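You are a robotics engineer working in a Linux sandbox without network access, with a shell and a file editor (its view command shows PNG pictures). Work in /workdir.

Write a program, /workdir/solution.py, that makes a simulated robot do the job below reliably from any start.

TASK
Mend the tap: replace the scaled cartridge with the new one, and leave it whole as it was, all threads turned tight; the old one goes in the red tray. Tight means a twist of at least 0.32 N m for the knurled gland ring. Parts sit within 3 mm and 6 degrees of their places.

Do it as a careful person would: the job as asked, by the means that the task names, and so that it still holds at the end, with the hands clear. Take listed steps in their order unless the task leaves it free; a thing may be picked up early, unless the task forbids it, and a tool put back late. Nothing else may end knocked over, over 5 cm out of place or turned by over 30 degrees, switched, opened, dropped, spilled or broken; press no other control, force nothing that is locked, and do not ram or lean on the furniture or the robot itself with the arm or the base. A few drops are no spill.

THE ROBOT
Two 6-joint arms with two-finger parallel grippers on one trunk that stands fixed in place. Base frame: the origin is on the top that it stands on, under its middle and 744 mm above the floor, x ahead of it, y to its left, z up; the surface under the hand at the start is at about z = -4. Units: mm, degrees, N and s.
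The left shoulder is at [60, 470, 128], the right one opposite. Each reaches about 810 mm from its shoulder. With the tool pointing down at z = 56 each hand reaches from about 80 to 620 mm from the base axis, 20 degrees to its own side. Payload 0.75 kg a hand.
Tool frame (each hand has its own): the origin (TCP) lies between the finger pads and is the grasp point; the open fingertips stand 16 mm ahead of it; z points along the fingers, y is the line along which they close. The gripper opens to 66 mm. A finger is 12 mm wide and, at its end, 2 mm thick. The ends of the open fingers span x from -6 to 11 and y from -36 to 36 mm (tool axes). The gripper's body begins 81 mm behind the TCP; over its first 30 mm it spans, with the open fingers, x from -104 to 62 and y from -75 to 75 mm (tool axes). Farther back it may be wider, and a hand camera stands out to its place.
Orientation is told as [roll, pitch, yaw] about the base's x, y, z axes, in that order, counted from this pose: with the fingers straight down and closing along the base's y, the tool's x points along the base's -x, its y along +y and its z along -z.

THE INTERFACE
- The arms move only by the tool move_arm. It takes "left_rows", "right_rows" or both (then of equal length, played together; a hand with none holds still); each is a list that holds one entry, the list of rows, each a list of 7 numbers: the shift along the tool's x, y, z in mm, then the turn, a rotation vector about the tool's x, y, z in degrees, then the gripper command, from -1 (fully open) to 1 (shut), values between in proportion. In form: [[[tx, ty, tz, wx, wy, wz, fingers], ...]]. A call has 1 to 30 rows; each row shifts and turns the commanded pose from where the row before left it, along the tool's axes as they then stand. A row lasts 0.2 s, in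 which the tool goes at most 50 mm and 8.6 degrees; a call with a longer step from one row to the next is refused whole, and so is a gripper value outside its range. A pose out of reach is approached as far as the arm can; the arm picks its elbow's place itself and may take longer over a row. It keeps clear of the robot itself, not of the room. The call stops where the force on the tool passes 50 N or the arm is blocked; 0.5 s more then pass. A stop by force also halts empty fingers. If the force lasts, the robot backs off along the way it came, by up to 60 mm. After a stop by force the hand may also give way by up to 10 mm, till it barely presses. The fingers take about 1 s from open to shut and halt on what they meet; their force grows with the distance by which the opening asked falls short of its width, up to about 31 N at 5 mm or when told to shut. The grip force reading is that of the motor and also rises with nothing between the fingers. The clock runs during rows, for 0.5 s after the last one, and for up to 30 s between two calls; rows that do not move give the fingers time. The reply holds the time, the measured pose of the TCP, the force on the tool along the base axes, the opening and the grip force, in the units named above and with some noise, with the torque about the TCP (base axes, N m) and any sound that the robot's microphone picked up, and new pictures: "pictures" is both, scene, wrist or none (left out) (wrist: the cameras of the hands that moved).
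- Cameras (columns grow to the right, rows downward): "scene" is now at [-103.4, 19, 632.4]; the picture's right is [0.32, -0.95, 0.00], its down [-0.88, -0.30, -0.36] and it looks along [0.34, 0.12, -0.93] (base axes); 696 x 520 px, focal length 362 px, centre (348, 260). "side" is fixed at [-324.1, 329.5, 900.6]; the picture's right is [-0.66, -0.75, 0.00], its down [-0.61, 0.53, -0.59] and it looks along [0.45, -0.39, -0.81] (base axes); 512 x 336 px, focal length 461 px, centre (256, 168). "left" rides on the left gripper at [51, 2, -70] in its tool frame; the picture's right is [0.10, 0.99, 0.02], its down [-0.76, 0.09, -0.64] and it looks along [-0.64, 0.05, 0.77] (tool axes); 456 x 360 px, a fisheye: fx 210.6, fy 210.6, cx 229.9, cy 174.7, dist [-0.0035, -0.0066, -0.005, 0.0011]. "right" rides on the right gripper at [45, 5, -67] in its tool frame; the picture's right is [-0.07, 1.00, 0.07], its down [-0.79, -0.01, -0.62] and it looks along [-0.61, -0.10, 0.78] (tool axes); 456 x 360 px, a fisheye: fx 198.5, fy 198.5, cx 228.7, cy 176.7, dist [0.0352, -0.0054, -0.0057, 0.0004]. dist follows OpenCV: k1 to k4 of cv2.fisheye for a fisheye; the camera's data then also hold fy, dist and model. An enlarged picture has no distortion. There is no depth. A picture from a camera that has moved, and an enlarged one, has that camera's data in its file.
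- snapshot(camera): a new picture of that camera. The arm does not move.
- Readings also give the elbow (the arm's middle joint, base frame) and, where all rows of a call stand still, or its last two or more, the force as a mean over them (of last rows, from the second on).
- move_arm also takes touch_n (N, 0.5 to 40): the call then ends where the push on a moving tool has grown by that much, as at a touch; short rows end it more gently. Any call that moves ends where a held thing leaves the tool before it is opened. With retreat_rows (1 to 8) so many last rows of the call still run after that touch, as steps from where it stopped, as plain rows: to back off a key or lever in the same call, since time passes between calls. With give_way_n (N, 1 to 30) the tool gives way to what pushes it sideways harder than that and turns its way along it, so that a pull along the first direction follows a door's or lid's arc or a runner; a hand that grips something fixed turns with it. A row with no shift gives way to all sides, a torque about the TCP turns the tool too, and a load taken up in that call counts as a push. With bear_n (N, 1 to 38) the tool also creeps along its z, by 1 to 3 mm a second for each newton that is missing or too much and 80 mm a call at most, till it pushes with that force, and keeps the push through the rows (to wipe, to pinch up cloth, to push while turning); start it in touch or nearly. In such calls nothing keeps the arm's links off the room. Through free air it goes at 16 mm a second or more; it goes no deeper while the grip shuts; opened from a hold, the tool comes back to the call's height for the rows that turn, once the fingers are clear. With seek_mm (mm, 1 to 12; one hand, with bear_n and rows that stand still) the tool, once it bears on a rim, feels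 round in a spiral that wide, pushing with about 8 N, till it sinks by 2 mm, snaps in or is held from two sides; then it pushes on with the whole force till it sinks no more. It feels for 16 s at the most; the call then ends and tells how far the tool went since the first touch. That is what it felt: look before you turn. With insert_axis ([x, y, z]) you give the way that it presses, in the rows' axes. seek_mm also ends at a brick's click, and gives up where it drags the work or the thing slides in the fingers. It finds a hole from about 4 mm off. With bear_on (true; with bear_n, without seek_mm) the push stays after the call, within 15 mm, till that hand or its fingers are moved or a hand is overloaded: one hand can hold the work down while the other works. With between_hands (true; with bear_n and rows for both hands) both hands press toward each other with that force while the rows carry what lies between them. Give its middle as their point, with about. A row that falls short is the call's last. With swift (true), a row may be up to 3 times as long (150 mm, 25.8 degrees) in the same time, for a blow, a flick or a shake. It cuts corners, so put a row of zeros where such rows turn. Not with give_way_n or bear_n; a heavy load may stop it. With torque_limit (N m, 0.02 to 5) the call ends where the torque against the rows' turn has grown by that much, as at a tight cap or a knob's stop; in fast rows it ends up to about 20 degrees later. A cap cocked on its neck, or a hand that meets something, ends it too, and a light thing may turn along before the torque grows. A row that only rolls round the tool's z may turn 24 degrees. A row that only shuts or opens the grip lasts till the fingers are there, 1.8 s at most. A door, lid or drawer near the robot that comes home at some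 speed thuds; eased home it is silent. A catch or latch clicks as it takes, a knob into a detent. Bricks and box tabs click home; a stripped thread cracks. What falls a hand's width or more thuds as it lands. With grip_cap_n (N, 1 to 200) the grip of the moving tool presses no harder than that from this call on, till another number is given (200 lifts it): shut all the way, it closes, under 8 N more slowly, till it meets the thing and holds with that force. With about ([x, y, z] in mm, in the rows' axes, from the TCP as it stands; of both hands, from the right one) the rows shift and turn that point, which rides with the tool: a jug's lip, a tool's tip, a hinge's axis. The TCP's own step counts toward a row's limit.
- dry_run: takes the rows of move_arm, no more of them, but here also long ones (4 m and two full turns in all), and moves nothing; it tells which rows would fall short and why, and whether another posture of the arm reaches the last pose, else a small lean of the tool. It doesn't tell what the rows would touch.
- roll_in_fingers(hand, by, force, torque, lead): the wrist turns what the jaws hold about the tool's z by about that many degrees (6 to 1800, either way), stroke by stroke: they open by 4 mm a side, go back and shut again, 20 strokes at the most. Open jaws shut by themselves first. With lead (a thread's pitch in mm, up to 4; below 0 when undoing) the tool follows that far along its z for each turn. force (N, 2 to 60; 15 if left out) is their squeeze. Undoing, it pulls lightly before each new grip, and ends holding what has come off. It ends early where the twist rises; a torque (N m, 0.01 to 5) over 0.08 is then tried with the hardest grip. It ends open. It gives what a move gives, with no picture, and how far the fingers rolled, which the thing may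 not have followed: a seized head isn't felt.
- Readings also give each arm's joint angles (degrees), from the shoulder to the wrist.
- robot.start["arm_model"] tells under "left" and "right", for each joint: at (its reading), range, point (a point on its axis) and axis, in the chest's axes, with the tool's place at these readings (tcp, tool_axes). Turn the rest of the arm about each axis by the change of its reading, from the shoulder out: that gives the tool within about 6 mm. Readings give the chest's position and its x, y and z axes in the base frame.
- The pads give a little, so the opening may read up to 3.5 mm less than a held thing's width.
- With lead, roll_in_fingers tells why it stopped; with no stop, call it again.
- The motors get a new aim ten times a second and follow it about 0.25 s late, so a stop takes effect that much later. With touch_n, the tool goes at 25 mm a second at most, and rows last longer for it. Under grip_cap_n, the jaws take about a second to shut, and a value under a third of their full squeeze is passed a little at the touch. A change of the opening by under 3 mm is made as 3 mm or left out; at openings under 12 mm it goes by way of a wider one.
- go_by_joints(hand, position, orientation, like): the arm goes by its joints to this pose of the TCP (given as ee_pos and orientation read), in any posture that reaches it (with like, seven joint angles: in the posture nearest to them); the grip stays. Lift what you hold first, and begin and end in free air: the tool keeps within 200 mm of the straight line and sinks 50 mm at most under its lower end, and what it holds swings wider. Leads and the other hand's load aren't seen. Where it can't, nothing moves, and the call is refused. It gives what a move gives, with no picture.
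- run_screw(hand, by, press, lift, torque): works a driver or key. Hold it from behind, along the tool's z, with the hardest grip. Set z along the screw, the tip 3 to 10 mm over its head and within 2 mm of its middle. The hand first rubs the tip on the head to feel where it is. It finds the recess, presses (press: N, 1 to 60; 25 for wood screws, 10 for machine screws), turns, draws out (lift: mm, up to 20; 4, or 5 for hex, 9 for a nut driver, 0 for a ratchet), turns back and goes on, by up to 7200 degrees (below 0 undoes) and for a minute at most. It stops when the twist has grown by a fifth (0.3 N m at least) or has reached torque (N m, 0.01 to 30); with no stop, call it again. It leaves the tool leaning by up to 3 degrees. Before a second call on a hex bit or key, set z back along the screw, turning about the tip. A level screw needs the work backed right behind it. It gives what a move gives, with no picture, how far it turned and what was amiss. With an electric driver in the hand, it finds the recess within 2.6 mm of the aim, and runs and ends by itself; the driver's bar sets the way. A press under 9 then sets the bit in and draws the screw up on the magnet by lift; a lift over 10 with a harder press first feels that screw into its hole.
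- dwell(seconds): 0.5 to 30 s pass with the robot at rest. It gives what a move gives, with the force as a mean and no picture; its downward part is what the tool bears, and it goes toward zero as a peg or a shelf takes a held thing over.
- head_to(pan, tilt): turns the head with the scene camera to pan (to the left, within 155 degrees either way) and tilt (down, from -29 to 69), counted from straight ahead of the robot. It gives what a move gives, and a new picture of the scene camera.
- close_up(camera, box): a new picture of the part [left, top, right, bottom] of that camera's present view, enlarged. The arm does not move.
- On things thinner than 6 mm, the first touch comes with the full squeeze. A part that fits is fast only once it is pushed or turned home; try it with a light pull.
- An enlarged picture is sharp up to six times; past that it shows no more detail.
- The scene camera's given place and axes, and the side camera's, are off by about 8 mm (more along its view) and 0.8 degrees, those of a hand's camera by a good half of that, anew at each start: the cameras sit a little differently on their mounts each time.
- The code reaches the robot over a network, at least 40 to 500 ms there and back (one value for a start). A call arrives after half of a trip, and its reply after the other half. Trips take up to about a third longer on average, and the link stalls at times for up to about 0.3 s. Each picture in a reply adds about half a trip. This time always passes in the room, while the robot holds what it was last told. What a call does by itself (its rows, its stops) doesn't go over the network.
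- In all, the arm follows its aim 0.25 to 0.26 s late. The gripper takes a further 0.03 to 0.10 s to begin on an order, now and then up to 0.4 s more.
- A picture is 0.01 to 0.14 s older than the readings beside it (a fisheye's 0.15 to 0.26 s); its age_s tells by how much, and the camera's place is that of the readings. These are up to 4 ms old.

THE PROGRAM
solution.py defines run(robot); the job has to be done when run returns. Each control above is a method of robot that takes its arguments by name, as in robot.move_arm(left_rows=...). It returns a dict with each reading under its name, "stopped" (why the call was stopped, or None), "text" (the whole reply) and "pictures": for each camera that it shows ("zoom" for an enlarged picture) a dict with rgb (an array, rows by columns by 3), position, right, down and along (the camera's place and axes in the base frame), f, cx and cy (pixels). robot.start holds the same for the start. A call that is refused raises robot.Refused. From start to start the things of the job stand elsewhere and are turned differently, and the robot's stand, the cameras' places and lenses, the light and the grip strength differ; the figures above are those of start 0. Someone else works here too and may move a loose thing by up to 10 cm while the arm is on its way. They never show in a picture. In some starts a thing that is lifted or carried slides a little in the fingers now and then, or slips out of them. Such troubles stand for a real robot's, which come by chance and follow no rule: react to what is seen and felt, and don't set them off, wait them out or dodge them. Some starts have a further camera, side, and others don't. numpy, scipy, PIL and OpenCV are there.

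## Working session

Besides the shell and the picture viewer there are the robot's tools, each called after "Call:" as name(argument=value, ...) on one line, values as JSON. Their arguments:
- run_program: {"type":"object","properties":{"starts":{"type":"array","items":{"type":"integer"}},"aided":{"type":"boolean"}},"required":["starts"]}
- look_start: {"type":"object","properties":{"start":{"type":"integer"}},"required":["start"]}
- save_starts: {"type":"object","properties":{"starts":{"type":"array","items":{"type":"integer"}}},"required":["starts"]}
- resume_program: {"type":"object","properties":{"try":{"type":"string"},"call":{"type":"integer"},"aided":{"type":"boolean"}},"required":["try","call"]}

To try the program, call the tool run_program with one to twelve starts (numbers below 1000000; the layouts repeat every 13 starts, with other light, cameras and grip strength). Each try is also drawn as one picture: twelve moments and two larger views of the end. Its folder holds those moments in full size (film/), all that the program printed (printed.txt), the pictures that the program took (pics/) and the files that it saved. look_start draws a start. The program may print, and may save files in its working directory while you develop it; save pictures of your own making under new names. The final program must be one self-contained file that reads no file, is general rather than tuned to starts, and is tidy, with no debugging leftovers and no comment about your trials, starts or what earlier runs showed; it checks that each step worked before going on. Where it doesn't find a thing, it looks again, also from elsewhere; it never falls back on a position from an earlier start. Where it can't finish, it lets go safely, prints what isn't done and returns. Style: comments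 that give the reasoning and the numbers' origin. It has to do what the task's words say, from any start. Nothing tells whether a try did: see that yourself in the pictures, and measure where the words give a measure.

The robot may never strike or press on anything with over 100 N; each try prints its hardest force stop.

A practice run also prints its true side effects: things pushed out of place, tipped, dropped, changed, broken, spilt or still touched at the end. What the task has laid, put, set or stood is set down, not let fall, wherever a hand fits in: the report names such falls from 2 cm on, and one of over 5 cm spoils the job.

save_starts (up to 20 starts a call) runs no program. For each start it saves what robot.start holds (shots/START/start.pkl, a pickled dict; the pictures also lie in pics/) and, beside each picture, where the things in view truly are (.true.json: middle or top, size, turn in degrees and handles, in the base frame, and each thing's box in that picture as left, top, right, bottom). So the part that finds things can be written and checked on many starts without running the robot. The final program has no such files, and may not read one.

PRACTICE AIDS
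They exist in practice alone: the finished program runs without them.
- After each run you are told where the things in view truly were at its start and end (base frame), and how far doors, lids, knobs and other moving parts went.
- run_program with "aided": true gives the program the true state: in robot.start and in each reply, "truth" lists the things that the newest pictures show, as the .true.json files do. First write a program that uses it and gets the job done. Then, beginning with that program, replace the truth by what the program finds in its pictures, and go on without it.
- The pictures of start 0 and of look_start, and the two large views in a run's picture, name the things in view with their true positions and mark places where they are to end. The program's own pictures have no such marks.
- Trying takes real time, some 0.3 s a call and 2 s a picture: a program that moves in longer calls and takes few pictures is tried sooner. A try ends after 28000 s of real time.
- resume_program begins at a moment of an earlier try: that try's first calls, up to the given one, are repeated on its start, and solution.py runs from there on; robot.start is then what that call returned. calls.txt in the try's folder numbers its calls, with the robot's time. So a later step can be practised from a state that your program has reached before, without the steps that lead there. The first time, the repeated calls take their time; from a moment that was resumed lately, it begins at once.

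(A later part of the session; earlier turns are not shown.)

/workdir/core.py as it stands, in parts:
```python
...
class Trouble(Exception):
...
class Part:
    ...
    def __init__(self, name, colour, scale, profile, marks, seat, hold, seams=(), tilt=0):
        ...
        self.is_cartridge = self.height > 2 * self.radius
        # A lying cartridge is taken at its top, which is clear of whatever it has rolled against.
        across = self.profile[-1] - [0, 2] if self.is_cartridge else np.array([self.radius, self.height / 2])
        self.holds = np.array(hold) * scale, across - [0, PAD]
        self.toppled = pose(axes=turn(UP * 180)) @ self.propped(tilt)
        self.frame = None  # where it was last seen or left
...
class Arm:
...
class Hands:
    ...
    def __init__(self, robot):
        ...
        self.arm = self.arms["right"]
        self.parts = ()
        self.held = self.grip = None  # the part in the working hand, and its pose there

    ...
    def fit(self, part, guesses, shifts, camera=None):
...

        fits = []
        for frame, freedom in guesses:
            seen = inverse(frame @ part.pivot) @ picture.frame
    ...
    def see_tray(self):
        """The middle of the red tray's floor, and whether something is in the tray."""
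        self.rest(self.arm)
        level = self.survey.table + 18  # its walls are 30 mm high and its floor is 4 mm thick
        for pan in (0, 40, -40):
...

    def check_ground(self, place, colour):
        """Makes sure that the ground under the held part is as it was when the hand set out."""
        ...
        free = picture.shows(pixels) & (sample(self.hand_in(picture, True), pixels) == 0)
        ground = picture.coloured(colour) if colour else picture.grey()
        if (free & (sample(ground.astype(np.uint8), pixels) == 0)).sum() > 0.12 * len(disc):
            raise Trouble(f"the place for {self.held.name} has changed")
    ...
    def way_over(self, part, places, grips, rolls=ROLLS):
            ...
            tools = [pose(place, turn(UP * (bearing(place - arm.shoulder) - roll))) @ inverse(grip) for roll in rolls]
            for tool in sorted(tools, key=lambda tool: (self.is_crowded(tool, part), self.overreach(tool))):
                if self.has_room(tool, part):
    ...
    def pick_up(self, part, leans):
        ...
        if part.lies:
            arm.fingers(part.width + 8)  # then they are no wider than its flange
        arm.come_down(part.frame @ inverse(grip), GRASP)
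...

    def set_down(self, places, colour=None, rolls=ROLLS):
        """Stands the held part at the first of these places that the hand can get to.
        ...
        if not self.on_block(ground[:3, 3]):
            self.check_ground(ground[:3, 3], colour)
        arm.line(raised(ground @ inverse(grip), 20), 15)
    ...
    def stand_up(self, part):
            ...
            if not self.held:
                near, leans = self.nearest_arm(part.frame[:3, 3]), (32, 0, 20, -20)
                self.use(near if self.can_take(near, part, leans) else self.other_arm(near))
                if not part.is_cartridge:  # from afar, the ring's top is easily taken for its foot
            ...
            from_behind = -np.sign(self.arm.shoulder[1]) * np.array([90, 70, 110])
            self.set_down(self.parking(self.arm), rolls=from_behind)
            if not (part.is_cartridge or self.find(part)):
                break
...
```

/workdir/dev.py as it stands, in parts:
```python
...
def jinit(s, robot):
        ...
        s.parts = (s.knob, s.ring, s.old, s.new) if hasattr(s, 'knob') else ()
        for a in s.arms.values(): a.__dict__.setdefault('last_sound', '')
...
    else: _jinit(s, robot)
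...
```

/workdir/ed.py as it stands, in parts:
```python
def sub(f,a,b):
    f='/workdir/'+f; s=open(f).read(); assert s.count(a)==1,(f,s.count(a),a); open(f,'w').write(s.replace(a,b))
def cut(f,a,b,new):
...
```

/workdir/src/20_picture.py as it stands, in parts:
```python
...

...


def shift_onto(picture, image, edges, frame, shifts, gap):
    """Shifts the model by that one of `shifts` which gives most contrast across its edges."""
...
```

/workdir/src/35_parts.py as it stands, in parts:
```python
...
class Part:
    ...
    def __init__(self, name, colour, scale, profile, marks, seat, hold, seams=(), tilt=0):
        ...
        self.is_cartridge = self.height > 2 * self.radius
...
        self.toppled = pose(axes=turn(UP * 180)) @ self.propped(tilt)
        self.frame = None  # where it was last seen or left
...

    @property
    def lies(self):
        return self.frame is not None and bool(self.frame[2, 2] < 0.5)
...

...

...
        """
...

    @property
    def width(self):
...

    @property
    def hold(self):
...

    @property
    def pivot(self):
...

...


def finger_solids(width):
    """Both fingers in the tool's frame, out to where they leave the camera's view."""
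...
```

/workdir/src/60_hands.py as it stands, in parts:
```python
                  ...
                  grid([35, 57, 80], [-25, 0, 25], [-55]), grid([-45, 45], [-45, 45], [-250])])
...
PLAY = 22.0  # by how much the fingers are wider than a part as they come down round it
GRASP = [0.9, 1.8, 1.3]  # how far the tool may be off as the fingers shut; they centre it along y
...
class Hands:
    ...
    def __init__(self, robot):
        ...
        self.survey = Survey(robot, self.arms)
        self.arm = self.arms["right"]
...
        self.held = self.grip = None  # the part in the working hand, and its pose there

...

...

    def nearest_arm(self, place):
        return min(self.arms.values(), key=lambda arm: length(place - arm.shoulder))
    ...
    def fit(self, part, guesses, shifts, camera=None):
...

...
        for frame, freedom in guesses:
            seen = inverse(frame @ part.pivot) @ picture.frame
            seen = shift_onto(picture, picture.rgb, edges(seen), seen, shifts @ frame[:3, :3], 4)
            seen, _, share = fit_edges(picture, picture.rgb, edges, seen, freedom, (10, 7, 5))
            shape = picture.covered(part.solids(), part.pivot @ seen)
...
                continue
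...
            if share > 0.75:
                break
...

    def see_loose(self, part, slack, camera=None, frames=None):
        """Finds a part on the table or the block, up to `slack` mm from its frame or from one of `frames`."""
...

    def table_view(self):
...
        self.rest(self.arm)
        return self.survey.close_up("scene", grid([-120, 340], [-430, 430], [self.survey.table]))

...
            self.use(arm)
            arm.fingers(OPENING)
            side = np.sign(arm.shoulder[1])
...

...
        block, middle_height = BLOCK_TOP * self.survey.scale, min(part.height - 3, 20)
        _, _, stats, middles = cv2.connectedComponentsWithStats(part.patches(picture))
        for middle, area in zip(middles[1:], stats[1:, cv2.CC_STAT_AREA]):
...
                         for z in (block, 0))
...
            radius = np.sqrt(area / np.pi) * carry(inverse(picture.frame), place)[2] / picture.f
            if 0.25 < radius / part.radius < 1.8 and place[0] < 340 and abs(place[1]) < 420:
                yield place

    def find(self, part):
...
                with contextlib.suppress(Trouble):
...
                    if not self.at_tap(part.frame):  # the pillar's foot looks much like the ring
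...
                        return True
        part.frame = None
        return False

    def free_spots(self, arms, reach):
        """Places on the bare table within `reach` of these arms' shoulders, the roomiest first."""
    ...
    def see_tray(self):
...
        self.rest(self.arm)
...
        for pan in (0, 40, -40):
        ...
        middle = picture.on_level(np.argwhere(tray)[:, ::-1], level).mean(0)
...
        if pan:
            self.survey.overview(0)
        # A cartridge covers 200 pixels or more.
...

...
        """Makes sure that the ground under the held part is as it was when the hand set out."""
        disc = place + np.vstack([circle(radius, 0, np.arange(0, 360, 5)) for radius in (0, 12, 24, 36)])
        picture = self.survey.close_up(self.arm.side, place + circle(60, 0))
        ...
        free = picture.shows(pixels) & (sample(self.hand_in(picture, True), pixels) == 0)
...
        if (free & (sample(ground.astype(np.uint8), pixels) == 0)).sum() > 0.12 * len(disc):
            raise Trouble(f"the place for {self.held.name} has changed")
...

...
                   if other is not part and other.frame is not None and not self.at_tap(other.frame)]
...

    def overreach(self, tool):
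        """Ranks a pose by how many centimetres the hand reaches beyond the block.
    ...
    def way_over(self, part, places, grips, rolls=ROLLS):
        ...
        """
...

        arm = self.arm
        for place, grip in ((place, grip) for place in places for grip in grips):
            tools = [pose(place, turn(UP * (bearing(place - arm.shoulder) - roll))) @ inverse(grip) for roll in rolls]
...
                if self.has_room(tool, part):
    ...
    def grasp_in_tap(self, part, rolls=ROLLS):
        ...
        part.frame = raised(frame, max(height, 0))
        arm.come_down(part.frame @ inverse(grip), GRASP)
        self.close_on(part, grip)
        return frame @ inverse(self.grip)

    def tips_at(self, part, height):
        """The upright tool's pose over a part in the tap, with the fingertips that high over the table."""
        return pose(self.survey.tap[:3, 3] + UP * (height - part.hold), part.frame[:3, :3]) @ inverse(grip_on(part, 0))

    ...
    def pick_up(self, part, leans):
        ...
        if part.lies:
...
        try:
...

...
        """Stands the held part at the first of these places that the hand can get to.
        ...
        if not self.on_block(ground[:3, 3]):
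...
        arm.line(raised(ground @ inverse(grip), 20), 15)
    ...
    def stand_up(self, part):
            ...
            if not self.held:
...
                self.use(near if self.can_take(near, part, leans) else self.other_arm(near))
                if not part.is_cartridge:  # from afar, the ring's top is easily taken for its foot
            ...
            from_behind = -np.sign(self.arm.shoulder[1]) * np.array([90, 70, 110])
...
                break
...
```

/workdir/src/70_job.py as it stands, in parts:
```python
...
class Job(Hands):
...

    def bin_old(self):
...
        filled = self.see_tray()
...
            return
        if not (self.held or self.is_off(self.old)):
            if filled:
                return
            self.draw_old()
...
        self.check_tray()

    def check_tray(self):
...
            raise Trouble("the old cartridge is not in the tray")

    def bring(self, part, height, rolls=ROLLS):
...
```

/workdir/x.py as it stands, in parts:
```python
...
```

```bash
cd /workdir && cat > /tmp/e.py <<'EOF'
import sys; sys.path.insert(0,'/workdir')
from ed import *
# 1. choosing between fits
sub(PIC,'''def shift_onto(''','''def sharpness_along(picture, edges, frame):
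    """How clear the picture's edges are right on the model's, from 0 to 1; a steepness of 0.1 is clear."""
    _, steepness = nearby_edges(picture.rgb, *edge_normals(picture, *edges, frame), 1.5)
    return np.tanh(steepness / 0.1).mean()


def shift_onto(''')
cut(H,'        fits = []\n','    def see_loose(','''        fits = [(0.0, guesses[0][0], 0.0)]
        for frame, freedom in guesses:
            seen = inverse(frame @ part.pivot) @ picture.frame
            seen = shift_onto(picture, picture.rgb, edges(seen), seen, shifts @ frame[:3, :3], 4)
            seen, _, share = fit_edges(picture, picture.rgb, edges, seen, freedom, (10, 7, 5))
            shape = picture.covered(part.solids(), part.pivot @ seen)
            if not share or (shape > hidden).sum() < shape.sum() / 3 or part.is_twin(picture, shape > hidden):
                continue
            sharpness = sharpness_along(picture, edges(seen), seen)
            if frame[2, 2] < 0.5 and not part.is_cartridge and sharpness < 0.55:
                continue  # any straight line fits nearly half of a ring that is on its edge
            # The first guess is the likeliest, and clutter can favour a wrong one by 0.08.
            merit = sharpness + 0.08 * (frame is guesses[0][0])
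            fits.append((merit, picture.frame @ inverse(part.pivot @ seen), share))
            if share > 0.75:
                break
        return max(fits, key=lambda fit: fit[0])[1:]

''')
# 2. the tray as ground
sub(H,'''        self.parts = ()
''','''        self.parts, self.tray = (), None
        self.snags = []  # where fingers have come down on something
''')
sub(H,'''    def nearest_arm(''','''    def in_tray(self, place):
        return self.tray is not None and length(place - self.tray) < 65  # half its width

    def nearest_arm(''')
cut(H,'    def table_view(','    def free_spots(','''    def table_view(self):
        """A picture of the table from the head, with both arms out of the way."""
        self.rest(self.arm)
        return self.survey.close_up("scene", grid([-120, 340], [-430, 430], [self.survey.table]))

    def lookouts(self):
        """Cameras and their pictures of the table: the head, then each hand over its half and behind the mast."""
        yield "scene", self.table_view()
        for arm in (self.arm, self.other_arm(self.arm)):
            self.use(arm)
            arm.fingers(OPENING)
            side = np.sign(arm.shoulder[1])
            for x, yaw, xs, ys in ((110, 80, [-80, 300], [-40, 400]), (-10, 115, [-140, 40], [-40, 180])):
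                arm.go_to(tool_down([x, side * 180, 260], -side * yaw, 10))
                yield arm.side, self.survey.close_up(arm.side, grid(xs, side * np.array(ys), [self.survey.table]))

    def likely_places(self, part, picture):
        """The ground under each patch of a picture that has the part's colour and size."""
        block, middle_height = BLOCK_TOP * self.survey.scale, min(part.height - 3, 20)
        _, _, stats, middles = cv2.connectedComponentsWithStats(part.patches(picture))
        for middle, area in zip(middles[1:], stats[1:, cv2.CC_STAT_AREA]):
            high, low = (picture.on_level(middle, self.survey.table + z + middle_height) - UP * middle_height
                         for z in (block, 0))
            place = high if self.on_block(high) else low + UP * TRAY_FLOOR * self.in_tray(low)
            radius = np.sqrt(area / np.pi) * carry(inverse(picture.frame), place)[2] / picture.f
            if 0.25 < radius / part.radius < 1.8 and place[0] < 340 and abs(place[1]) < 420:
                yield place

    def find(self, part):
        """Whether a part is on the table, on the block or in the tray. Looks first where it was left."""
        last = (self.survey.tap if part.frame is None else part.ground)[:3, 3]
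        for camera, picture in self.lookouts():
            places = [place for place in (last, *self.likely_places(part, picture)) if not self.at_tap(pose(place))]
            for place in sorted(places, key=lambda place: length(place - last))[:6]:
                with contextlib.suppress(Trouble):
                    self.see_loose(part, 15, camera, part.rests_at(place))
                    if not self.at_tap(part.frame):  # the pillar's foot looks much like the ring
                        part.top_is_free = not self.is_crowded(carry(part.frame, [UP * part.height]), part)
                        return True
        part.frame = None
        return False

''')
sub(H,'''        """The middle of the red tray's floor, and whether something is in the tray."""''','''        """Finds the middle of the red tray's floor; gives whether something is in the tray."""''')
sub(H,'# its walls are 30 mm high and its floor is 4 mm thick','# about half way up its walls')
sub(H,'''        # A cartridge covers 200 pixels or more.
        filled = (ndimage.binary_erosion(tray, iterations=3) & (picture.saturation < 0.35)).sum() > 60
        if pan:
            self.survey.overview(0)
        return np.array([*middle[:2], self.survey.table + 4]), filled
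''','''        self.tray = np.array([*middle[:2], self.survey.table + TRAY_FLOOR])
        if pan:
            self.survey.overview(0)
        # A cartridge covers 200 pixels or more.
        return (ndimage.binary_erosion(tray, iterations=3) & (picture.saturation < 0.35)).sum() > 60
''')
sub(H,'def check_ground(self, place, colour):','def check_ground(self, place):')
sub(H,'        ground = picture.coloured(colour) if colour else picture.grey()\n','''        # With no table in the picture to balance it on, the tray's hue may be off.
        ground = picture.saturation > 0.4 if self.in_tray(place) else picture.grey()
''')
sub(H,'def set_down(self, places, colour=None, rolls=ROLLS):','def set_down(self, places, rolls=ROLLS):')
sub(H,'self.check_ground(ground[:3, 3], colour)','self.check_ground(ground[:3, 3])')
sub(H,'self.parking(self.arm), rolls=from_behind)','self.parking(self.arm), from_behind)')
sub(H,'if not (part.is_cartridge or self.find(part)):','if not self.find(part):')
sub(H,'''PLAY = 22.0''','''TRAY_FLOOR = 4.0  # its thickness
PLAY = 22.0''')
cut(J,'    def bin_old(','    def bring(','''    def bin_old(self):
        """Sets the old cartridge down in the tray; also one that has fallen into it, if the fingers can get at it."""
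        filled = self.see_tray()
        if filled and sum(self.in_tray(snag) for snag in self.snags) > 2:
            return
        if not (self.held or self.is_off(self.old)):
            if filled:
                return
            self.draw_old()
        self.fetch(self.old, self.nearest_arm(self.tray))
        self.set_down([self.tray])
        self.check_tray()

    def check_tray(self):
        if not self.see_tray():
            raise Trouble("the old cartridge is not in the tray")

''')
# 3. other holds after a landing
cut(H,'    def is_crowded(','    def overreach(','''    def is_crowded(self, points, part):
        """Whether another part or a snag is near one of these points; 15 mm leave room for a finger."""
        things = [(snag, 0) for snag in self.snags]
        things += [(other.ground[:3, 3], other.radius) for other in self.parts
                   if other is not part and other.frame is not None and not self.at_tap(other.frame)]
        return any(length((points - middle)[:, :2]).min() < radius + 15 for middle, radius in things)

''')
sub(H,'''        arm = self.arm
        for place, grip in (''','''        def rank(tool):
            return self.is_crowded(fingertips(tool, part.width + PLAY), part), self.overreach(tool)

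        arm = self.arm
        for place, grip in (''')
sub(H,'sorted(tools, key=lambda tool: (self.is_crowded(tool, part), self.overreach(tool)))','sorted(tools, key=rank)')
sub(H,'''        arm.come_down(part.frame @ inverse(grip), GRASP)
        self.see_loose(part, 4)
''','''        try:
            arm.come_down(part.frame @ inverse(grip), GRASP)
        except Trouble:
            self.snags += list(fingertips(arm.tool, arm.width))
            raise
        self.see_loose(part, 4)
''')
sub(H,'# then they are no wider than its flange','# it may have rolled against something')
sub(H,'''                near, leans = self.nearest_arm(part.frame[:3, 3]), (32, 0, 20, -20)
''','''                near = self.nearest_arm(part.frame[:3, 3])
                leans = (32, 0, 20, -20) if part.top_is_free else (0, -20)
''')
sub(P,'''def finger_solids(''','''def fingertips(tool, width):
    return carry(tool, [[0, width / 2, TIP], [0, -width / 2, TIP]])


def finger_solids(''')
sub(P,'''        # A lying cartridge is taken at its top, which is clear of whatever it has rolled against.
        across = self.profile[-1] - [0, 2] if self.is_cartridge else np.array([self.radius, self.height / 2])
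        self.holds = np.array(hold) * scale, across - [0, PAD]
''','''        self.standing_hold, self.top_is_free = np.array(hold) * scale, True
''')
cut(P,'''    @property
    def width(self):''','''    @property
    def pivot(''','''    def grip_circle(self):
        """The radius and height at which to take it as it is.

        A lying cartridge's top is mostly clear of whatever it has rolled against; if not, its neck will do.
        """
        if self.lies and not self.is_cartridge:
            return self.radius, self.height / 2 - PAD
        return self.profile[-1] - [0, PAD + 2] if self.lies and self.top_is_free else self.standing_hold

    @property
    def width(self):
        return 2 * self.grip_circle()[0]

    @property
    def hold(self):
        return self.grip_circle()[1]

''')
sub('dev.py',"        for a in s.arms.values(): a.__dict__.setdefault('last_sound', '')","""        for a in s.arms.values(): a.__dict__.setdefault('last_sound', '')
        s.__dict__.setdefault('snags', []); s.__dict__.setdefault('tray', None)
        if 'patch' in globals(): patch(s, robot)""")
EOF
python3 /tmp/e.py; cat ed.py; grep -n "coloured(RED)\|see_tray" src/*.py; sed -n 190,198p runs/066_start402713/calls.txt; grep -n head_to runs/066_start402713/calls.txt runs/066_start781246/calls.txt runs/066_start511208/calls.txt | cut -d: -f1,3; sed -n 318,332p runs/066_start511208/calls.txt; grep "=====" runs/067_start402713/out.txt runs/067_start511208/out.txt runs/067_start781246/out.txt | grep "insert_new\|screw_ring"
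```

```text
def sub(f,a,b):
    f='/workdir/'+f; s=open(f).read(); assert s.count(a)==1,(f,s.count(a),a); open(f,'w').write(s.replace(a,b))
def cut(f,a,b,new):
    f='/workdir/'+f; s=open(f).read(); i=s.index(a); j=s.index(b,i); open(f,'w').write(s[:i]+new+s[j:])
H,J,A,S,P,T,PIC='src/60_hands.py','src/70_job.py','src/40_arm.py','src/50_survey.py','src/35_parts.py','src/30_tapfit.py','src/20_picture.py'
src/60_hands.py:226:    def see_tray(self):
src/60_hands.py:232:            red = picture.coloured(RED)
src/70_job.py:130:        filled = self.see_tray()
src/70_job.py:142:        if not self.see_tray():
190 303.0 s head_to
191 303.2 s close_up
192 303.5 s close_up
193 305.4 s dry_run
194 306.5 s move_arm
195 306.6 s dry_run
196 313.3 s move_arm
197 315.3 s move_arm
198 315.5 s close_up
runs/066_start402713/calls.txt:7 9.2 s head_to
runs/066_start402713/calls.txt:152 242.9 s head_to
runs/066_start402713/calls.txt:190 303.0 s head_to
runs/066_start402713/calls.txt:207 333.6 s head_to
runs/066_start402713/calls.txt:224 365.0 s head_to
runs/066_start402713/calls.txt:241 396.2 s head_to
runs/066_start402713/calls.txt:258 427.6 s head_to
runs/066_start402713/calls.txt:275 457.7 s head_to
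runs/066_start402713/calls.txt:294 491.7 s head_to
runs/066_start781246/calls.txt:7 8.6 s head_to
runs/066_start781246/calls.txt:177 257.9 s head_to
runs/066_start781246/calls.txt:254 364.8 s head_to
runs/066_start781246/calls.txt:260 376.1 s head_to
runs/066_start781246/calls.txt:266 387.4 s head_to
runs/066_start781246/calls.txt:273 400.3 s head_to
runs/066_start781246/calls.txt:497 710.7 s head_to
runs/066_start511208/calls.txt:7 9.6 s head_to
runs/066_start511208/calls.txt:173 300.9 s head_to
runs/066_start511208/calls.txt:233 398.6 s head_to
318 520.0 s dry_run
319 523.6 s move_arm
320 525.8 s move_arm
321 526.1 s close_up
322 528.1 s move_arm
323 528.5 s close_up
324 532.1 s move_arm
325 532.4 s dry_run
326 538.3 s move_arm
327 538.6 s close_up
328 539.1 s close_up
329 540.5 s close_up
330 542.3 s close_up
331 544.0 s close_up
332 545.8 s close_up
runs/067_start402713/out.txt:[235] ===== insert_new
runs/067_start402713/out.txt:[307] ===== screw_ring
runs/067_start511208/out.txt:[223] ===== insert_new
runs/067_start511208/out.txt:[284] ===== screw_ring
runs/067_start781246/out.txt:[289] ===== insert_new
runs/067_start781246/out.txt:[352] ===== screw_ring
```

```bash
cd /workdir && ls && cat build.sh && cat dev.py && diff -r src_065 src
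```

```text
build.sh
core.py
dev.py
draw.py
ed.py
final_060.py
final_065.py
joints.py
jplot.py
kin.py
mont.py
old
p2.py
pics
pics.py
q.py
refit.py
runs
shots
show.sh
solution.py
spots.py
src
src_030
src_031
src_037
src_048
src_054
src_057
src_058
src_061
src_065
st.py
start0
steps.sh
tmp
trays.py
tune.py
tune2.py
tune3.py
tune4.py
vis0.py
x.py
x1.py
x10.py
x11.py
x12.py
x13.py
x14.py
x15.py
x16.py
x2.py
x3.py
x4.py
x5.py
x6.py
x7.py
x8.py
x9.py
xh.py
xs.py
yaws.py
zf.sh
#!/bin/bash
# build.sh -> final solution;  build.sh dev [x.py [RUN CALL]] -> with logging (an experiment's run, a resumed state)
cd /workdir
: > tmp/state.py
if [ -n "$3" ]; then python3 -c "
import pickle,base64
L=pickle.load(open('$3/log.pkl','rb'));print('BASE=${5:-$4}');print('STATE=',base64.b64encode(L[$4]['state']));print('STEP=',repr(L[$4].get('step')))" > tmp/state.py; fi
if [ -z "$1" ]; then cat src/*.py > solution.py; else cat src/*.py $2 tmp/state.py dev.py > solution.py; fi
python3 -c "import ast;ast.parse(open('solution.py').read())"; cat src/*.py > core.py


# ---- DEV ONLY
import pickle, time, traceback, io, zlib, base64
LOG = []
OUT = []
SV = []
JOB = []
BASE = globals().get('BASE', 0)
np.set_printoptions(precision=2, suppress=True, linewidth=200)
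def say(*a):
    OUT.append(f"[{len(LOG)-1}] " + " ".join(str(round(float(x), 2)) if isinstance(x, (float, np.floating)) else str(x) for x in a))
def truth():
    for e in LOG[::-1]:
        if e['r'].get('truth'):
            return {t['name']: t for t in e['r']['truth'][::-1]}
    return {}
def saytruth():
    if truth(): say('TRUTH', *[f"{n.split()[0]}:{t.get('centre') or t.get('top')} y{t['yaw']:.0f} t{t.get('tilt')}".replace('.0','') for n, t in truth().items() if n not in ('leaflet','red tray')])
class P(pickle.Pickler):
    def persistent_id(s, o):
        if isinstance(o, Spy): return 'robot'
        if isinstance(o, np.ndarray) and o.size > 50000: return ('a', o.shape)
        if isinstance(o, type) and globals().get(o.__name__) is o and o.__module__ == Spy.__module__: return ('c', o.__name__)
def freeze():
    b = io.BytesIO(); P(b).dump(JOB[0] if JOB else SV[0]); return zlib.compress(b.getvalue())
def thaw(robot):
    class U(pickle.Unpickler):
        def persistent_load(s, p):
            return robot if p == 'robot' else np.zeros(p[1], np.uint8) if p[0] == 'a' else globals()[p[1]]
    o = U(io.BytesIO(zlib.decompress(base64.b64decode(STATE)))).load()
    if isinstance(o, Survey): SV.append(o)
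    else: JOB.append(o); SV.append(o.survey)
    return o
def mark(name=''):
    if SV: LOG[-1]['state'] = freeze()
    if name: say('=====', name); LOG[-1]['step'] = name
class Spy:
    def __init__(s, robot):
        s._r = robot; s.start = robot.start; s.Refused = robot.Refused
        LOG.extend([dict(n='none', k={}, r={'pictures': {}})] * BASE)
        LOG.append(dict(n='start', k={}, r=robot.start))
    def __getattr__(s, n):
        def f(**k):
            try: r = getattr(s._r, n)(**k)
            except s.Refused as e:
                say('REFUSED', n, e); raise
            LOG.append(dict(n=n, k=k, r=r))
            return r
        return f
_note = Arm.note
def note(s, reply):
    _note(s, reply)
    T = s.tool; e = Rotation.from_matrix(T[:3, :3] @ FINGERS_DOWN).as_euler('xyz', degrees=True)
    ex = [l for l in reply['text'].split('\n') if not l.startswith(('left_', 'right_', 'chest', 'head', 'clock', 'left joints', 'right joints', 'stops so far'))]
    say('   ', s.side[0], 't', reply['clock'], T[:3, 3].round(1), e.round(1), 'F', s.force, 'Tz', s.torque[2], 'w', s.width, reply[s.side + '_grasp_force'], *ex)
Arm.note = note
_send = Arm.send
def send(s, *a, **k):
    o = _send(s, *a, **k)
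    if not JOB: mark()
    return o
Arm.send = send
_pinit = Picture.__init__
def pinit(s, data, frame):
    _pinit(s, data, frame); s.index = len(LOG) - 1
    if LOG:
        LOG[-1]['frame'] = frame
        if SV: LOG[-1].update(tap=SV[0].tap, scale=SV[0].scale, tools={k: a.tool for k, a in SV[0].arms.items()}, widths={k: a.width for k, a in SV[0].arms.items()}, told={k: a.told_mount for k, a in SV[0].arms.items()})
Picture.__init__ = pinit
_sinit = Survey.__init__
def sinit(s, *a):
    _sinit(s, *a); SV.append(s)
Survey.__init__ = sinit
_fe = fit_edges
def fit_edges(picture, image, edges_from, frame, *a, **k):
    o = _fe(picture, image, edges_from, frame, *a, **k)
    d = o[0] @ inverse(frame); who = traceback.extract_stack()[-2].name
    at = [0, 0, 100] if who == 'sight_tap' else [0, 0, 0]
    if who.startswith('sight'): say('   fit', who, 'share', o[2], 'moved', carry(d, at) - at, turn_vector(d))
    LOG[picture.index].setdefault('draw', []).append((picture.pixels(edges_from(o[0])[0], o[0]), o[2]))
    return o
_jf = Hands.fit
def jfit(s, part, guesses, shifts, camera=None):
    frames = [g[0] for g in guesses]; spreads = None if guesses[0][1] in (STANDING, LYING) else guesses[0][1]
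    o = _jf(s, part, guesses, shifts, camera); frame = max(frames, key=lambda f: f[:3, 2] @ o[0][:3, 2]) if not spreads else frames[0]
    d = inverse(frame) @ o[0]; key = {'the old cartridge': 'scaled', 'the new cartridge': 'new'}.get(part.name, part.name.split()[-1])
    t = [t for t in LOG[-1]['r'].get('truth') or [] if key in t['name']]
    say('   SEE', traceback.extract_stack()[-2].name[4:], key, 'share', o[1], 'moved', d[:3, 3], turn_vector(d)[:2], 'centre', carry(o[0], UP * part.height / 2).round(1), 'tilt %.1f' % np.degrees(np.arccos(min(1, o[0][2, 2]))), *[(t['centre'], t['tilt']) for t in t])
    LOG[-1]['see'] = (part.name, frame, o[0], o[1], list(spreads or STANDING), s.arm.side)
    return o
Hands.fit = jfit
_fi = Hands.feel_in
def fi(s, *a):
    n = len(LOG)
    try: _fi(s, *a)
    finally: say('FEEL', s.held.name, s.height(), len(LOG) - n)
Hands.feel_in = fi
_succeeds = succeeds
def succeeds(robot, job, step):
    names = [s.__name__ for _, s in STEPS] + ['withdraw']
    if names.index(step.__name__) < names.index(globals().get('STEP') or names[0]): return True
    def wrapped_step(job):
        mark(step.__name__)
        try: step(job)
        except Trouble as e:
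            say('TROUBLE', e, [f.name for f in traceback.extract_tb(e.__traceback__)][1:5]); print(len(LOG) - 1, step.__name__, end=' '); raise
        finally: saytruth()
    return _succeeds(robot, job, wrapped_step)
_jinit = Hands.__init__
def jinit(s, robot):
    if 'STATE' in globals():
        s.__dict__.update(thaw(robot).__dict__); JOB.clear()
        if hasattr(s, 'knob'):
            for k, p in zip(('knob', 'ring', 'old', 'new'), parts_at(s.survey.scale)):
                o = getattr(s, k); p.frame = o.frame; setattr(s, k, p)
                if s.held is o: s.held = p
        s.parts = (s.knob, s.ring, s.old, s.new) if hasattr(s, 'knob') else ()
        for a in s.arms.values(): a.__dict__.setdefault('last_sound', '')
        s.__dict__.setdefault('snags', []); s.__dict__.setdefault('tray', None)
        if 'patch' in globals(): patch(s, robot)
    else: _jinit(s, robot)
    JOB.append(s)
Hands.__init__ = jinit
TRIES = globals().get('DEVTRIES', 6)
_run = run
def run(robot):
    t0 = time.process_time()
    try: _run(Spy(robot))
    except Exception:
        say(traceback.format_exc()); print(traceback.format_exc().strip().split('\n')[-1][-150:], [l for l in OUT if '=====' in l][-1:])
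    finally:
        if SV: say('survey', SV[0].tap[:3, 3], SV[0].scale * 100, *np.split(SV[0].unknowns, [5, 11, 17, 23, 29])[1:])
        say('cpu', time.process_time() - t0)
        open('out.txt', 'w').write('\n'.join(OUT) + '\n'); pickle.dump(LOG, open('log.pkl', 'wb'))
diff -r src_065/20_picture.py src/20_picture.py
118a119,124
> def sharpness_along(picture, edges, frame):
>     """How clear the picture's edges are right on the model's, from 0 to 1; a steepness of 0.1 is clear."""
>     _, steepness = nearby_edges(picture.rgb, *edge_normals(picture, *edges, frame), 1.5)
>     return np.tanh(steepness / 0.1).mean()
> 
> 
diff -r src_065/35_parts.py src/35_parts.py
18,20c18
<         # A lying cartridge is taken at its top, which is clear of whatever it has rolled against.
<         across = self.profile[-1] - [0, 2] if self.is_cartridge else np.array([self.radius, self.height / 2])
<         self.holds = np.array(hold) * scale, across - [0, PAD]
---
>         self.standing_hold, self.top_is_free = np.array(hold) * scale, True
40a39,47
>     def grip_circle(self):
>         """The radius and height at which to take it as it is.
> 
>         A lying cartridge's top is mostly clear of whatever it has rolled against; if not, its neck will do.
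>         """
>         if self.lies and not self.is_cartridge:
>             return self.radius, self.height / 2 - PAD
>         return self.profile[-1] - [0, PAD + 2] if self.lies and self.top_is_free else self.standing_hold
> 
43c50
<         return 2 * self.holds[self.lies][0]
---
>         return 2 * self.grip_circle()[0]
47c54
<         return self.holds[self.lies][1]
---
>         return self.grip_circle()[1]
124a132,135
> 
> 
> def fingertips(tool, width):
>     return carry(tool, [[0, width / 2, TIP], [0, -width / 2, TIP]])
diff -r src_065/60_hands.py src/60_hands.py
8a9
> TRAY_FLOOR = 4.0  # its thickness
39c40,41
<         self.parts = ()
---
>         self.parts, self.tray = (), None
>         self.snags = []  # where fingers have come down on something
57a60,62
>     def in_tray(self, place):
>         return self.tray is not None and length(place - self.tray) < 65  # half its width
> 
92c97
<         fits = []
---
>         fits = [(0.0, guesses[0][0], 0.0)]
98,100c103,110
<             if (shape > hidden).sum() < shape.sum() / 3 or part.is_twin(picture, shape > hidden):
<                 share = 0.0
<             fits.append((picture.frame @ inverse(part.pivot @ seen), share))
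---
>             if not share or (shape > hidden).sum() < shape.sum() / 3 or part.is_twin(picture, shape > hidden):
>                 continue
>             sharpness = sharpness_along(picture, edges(seen), seen)
>             if frame[2, 2] < 0.5 and not part.is_cartridge and sharpness < 0.55:
>                 continue  # any straight line fits nearly half of a ring that is on its edge
>             # The first guess is the likeliest, and clutter can favour a wrong one by 0.08.
>             merit = sharpness + 0.08 * (frame is guesses[0][0])
>             fits.append((merit, picture.frame @ inverse(part.pivot @ seen), share))
103,104c113
<         # The first guess is the likeliest, and clutter can favour a wrong one by 0.15.
<         return max(fits, key=lambda fit: fit[1] + 0.15 * (fit is fits[0]))
---
>         return max(fits, key=lambda fit: fit[0])[1:]
140,148c149,152
<     def table_view(self, lookout=None):
<         """A picture of the table: from the head with both arms out of the way, or from a hand."""
<         if lookout is None:
<             self.rest(self.arm)
<             return self.survey.close_up("scene", grid([-120, 340], [-430, 430], [self.survey.table]))
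<         self.use(lookout)
<         side = np.sign(lookout.shoulder[1])
<         lookout.go_to(tool_down([110, side * 180, 260], -side * 80, 10))
<         return self.survey.close_up(lookout.side, grid([-80, 300], [-side * 40, side * 400], [self.survey.table]))
---
>     def table_view(self):
>         """A picture of the table from the head, with both arms out of the way."""
>         self.rest(self.arm)
>         return self.survey.close_up("scene", grid([-120, 340], [-430, 430], [self.survey.table]))
150,152c154,166
<     def find(self, part):
<         """Whether a part is on the table or the block. Looks first where it was left."""
<         last = self.survey.tap if part.frame is None else part.ground
---
>     def lookouts(self):
>         """Cameras and their pictures of the table: the head, then each hand over its half and behind the mast."""
>         yield "scene", self.table_view()
>         for arm in (self.arm, self.other_arm(self.arm)):
>             self.use(arm)
>             arm.fingers(OPENING)
>             side = np.sign(arm.shoulder[1])
>             for x, yaw, xs, ys in ((110, 80, [-80, 300], [-40, 400]), (-10, 115, [-140, 40], [-40, 180])):
>                 arm.go_to(tool_down([x, side * 180, 260], -side * yaw, 10))
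>                 yield arm.side, self.survey.close_up(arm.side, grid(xs, side * np.array(ys), [self.survey.table]))
> 
>     def likely_places(self, part, picture):
>         """The ground under each patch of a picture that has the part's colour and size."""
154,165c168,182
<         for lookout in (None, self.arm, self.other_arm(self.arm)):
<             picture = self.table_view(lookout)
<             places = [last[:3, 3]]
<             _, _, stats, middles = cv2.connectedComponentsWithStats(part.patches(picture))
<             for middle, area in zip(middles[1:], stats[1:, cv2.CC_STAT_AREA]):
<                 high, low = (picture.on_level(middle, self.survey.table + z + middle_height) for z in (block, 0))
<                 place = (high if self.on_block(high) else low) - UP * middle_height
<                 radius = np.sqrt(area / np.pi) * carry(inverse(picture.frame), place)[2] / picture.f
<                 if 0.25 < radius / part.radius < 1.8 and place[0] < 340 and abs(place[1]) < 420:
<                     places.append(place)
<             places = [place for place in places if not self.at_tap(pose(place))]
<             for place in sorted(places, key=lambda place: length(place - last[:3, 3]))[:6]:
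---
>         _, _, stats, middles = cv2.connectedComponentsWithStats(part.patches(picture))
>         for middle, area in zip(middles[1:], stats[1:, cv2.CC_STAT_AREA]):
>             high, low = (picture.on_level(middle, self.survey.table + z + middle_height) - UP * middle_height
>                          for z in (block, 0))
>             place = high if self.on_block(high) else low + UP * TRAY_FLOOR * self.in_tray(low)
>             radius = np.sqrt(area / np.pi) * carry(inverse(picture.frame), place)[2] / picture.f
>             if 0.25 < radius / part.radius < 1.8 and place[0] < 340 and abs(place[1]) < 420:
>                 yield place
> 
>     def find(self, part):
>         """Whether a part is on the table, on the block or in the tray. Looks first where it was left."""
>         last = (self.survey.tap if part.frame is None else part.ground)[:3, 3]
>         for camera, picture in self.lookouts():
>             places = [place for place in (last, *self.likely_places(part, picture)) if not self.at_tap(pose(place))]
>             for place in sorted(places, key=lambda place: length(place - last))[:6]:
167c184
<                     self.see_loose(part, 15, lookout.side if lookout else "scene", part.rests_at(place))
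---
>                     self.see_loose(part, 15, camera, part.rests_at(place))
168a186
>                         part.top_is_free = not self.is_crowded(carry(part.frame, [UP * part.height]), part)
209c227
<         """The middle of the red tray's floor, and whether something is in the tray."""
---
>         """Finds the middle of the red tray's floor; gives whether something is in the tray."""
211c229
<         level = self.survey.table + 18  # its walls are 30 mm high and its floor is 4 mm thick
---
>         level = self.survey.table + 18  # about half way up its walls
226,227c244
<         # A cartridge covers 200 pixels or more.
<         filled = (ndimage.binary_erosion(tray, iterations=3) & (picture.saturation < 0.35)).sum() > 60
---
>         self.tray = np.array([*middle[:2], self.survey.table + TRAY_FLOOR])
230c247,248
<         return np.array([*middle[:2], self.survey.table + 4]), filled
---
>         # A cartridge covers 200 pixels or more.
>         return (ndimage.binary_erosion(tray, iterations=3) & (picture.saturation < 0.35)).sum() > 60
232c250
<     def check_ground(self, place, colour):
---
>     def check_ground(self, place):
238c256,257
<         ground = picture.coloured(colour) if colour else picture.grey()
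---
>         # With no table in the picture to balance it on, the tray's hue may be off.
>         ground = picture.saturation > 0.4 if self.in_tray(place) else picture.grey()
278,281c297,300
<     def is_crowded(self, tool, part):
<         """Whether a finger, open for a part, would come down on another one; 15 mm cover its thickness."""
<         pads = carry(tool, np.outer([-0.5, 0.5], [0, part.width + PLAY, 0]))
<         middles = [(carry(other.frame, UP * other.height / 2), other.radius) for other in self.parts
---
>     def is_crowded(self, points, part):
>         """Whether another part or a snag is near one of these points; 15 mm leave room for a finger."""
>         things = [(snag, 0) for snag in self.snags]
>         things += [(other.ground[:3, 3], other.radius) for other in self.parts
283c302
<         return any(length((pads - middle)[:, :2]).min() < radius + 15 for middle, radius in middles)
---
>         return any(length((points - middle)[:, :2]).min() < radius + 15 for middle, radius in things)
299a319,321
>         def rank(tool):
>             return self.is_crowded(fingertips(tool, part.width + PLAY), part), self.overreach(tool)
> 
303c325
<             for tool in sorted(tools, key=lambda tool: (self.is_crowded(tool, part), self.overreach(tool))):
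---
>             for tool in sorted(tools, key=rank):
408,409c430,435
<             arm.fingers(part.width + 8)  # then they are no wider than its flange
<         arm.come_down(part.frame @ inverse(grip), GRASP)
---
>             arm.fingers(part.width + 8)  # it may have rolled against something
>         try:
>             arm.come_down(part.frame @ inverse(grip), GRASP)
>         except Trouble:
>             self.snags += list(fingertips(arm.tool, arm.width))
>             raise
416c442
<     def set_down(self, places, colour=None, rolls=ROLLS):
---
>     def set_down(self, places, rolls=ROLLS):
428c454
<             self.check_ground(ground[:3, 3], colour)
---
>             self.check_ground(ground[:3, 3])
451c477,478
<                 near, leans = self.nearest_arm(part.frame[:3, 3]), (32, 0, 20, -20)
---
>                 near = self.nearest_arm(part.frame[:3, 3])
>                 leans = (32, 0, 20, -20) if part.top_is_free else (0, -20)
458,459c485,486
<             self.set_down(self.parking(self.arm), rolls=from_behind)
<             if not (part.is_cartridge or self.find(part)):
---
>             self.set_down(self.parking(self.arm), from_behind)
>             if not self.find(part):
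diff -r src_065/70_job.py src/70_job.py
129,135c129,139
<         spot, filled = self.see_tray()
<         if not filled:
<             if not (self.held or self.is_off(self.old)):
<                 self.draw_old()
<             self.fetch(self.old, self.nearest_arm(spot))
<             self.set_down([spot], RED)
<             self.check_tray()
---
>         """Sets the old cartridge down in the tray; also one that has fallen into it, if the fingers can get at it."""
>         filled = self.see_tray()
>         if filled and sum(self.in_tray(snag) for snag in self.snags) > 2:
>             return
>         if not (self.held or self.is_off(self.old)):
>             if filled:
>                 return
>             self.draw_old()
>         self.fetch(self.old, self.nearest_arm(self.tray))
>         self.set_down([self.tray])
>         self.check_tray()
138c142
<         if not self.see_tray()[1]:
---
>         if not self.see_tray():
```

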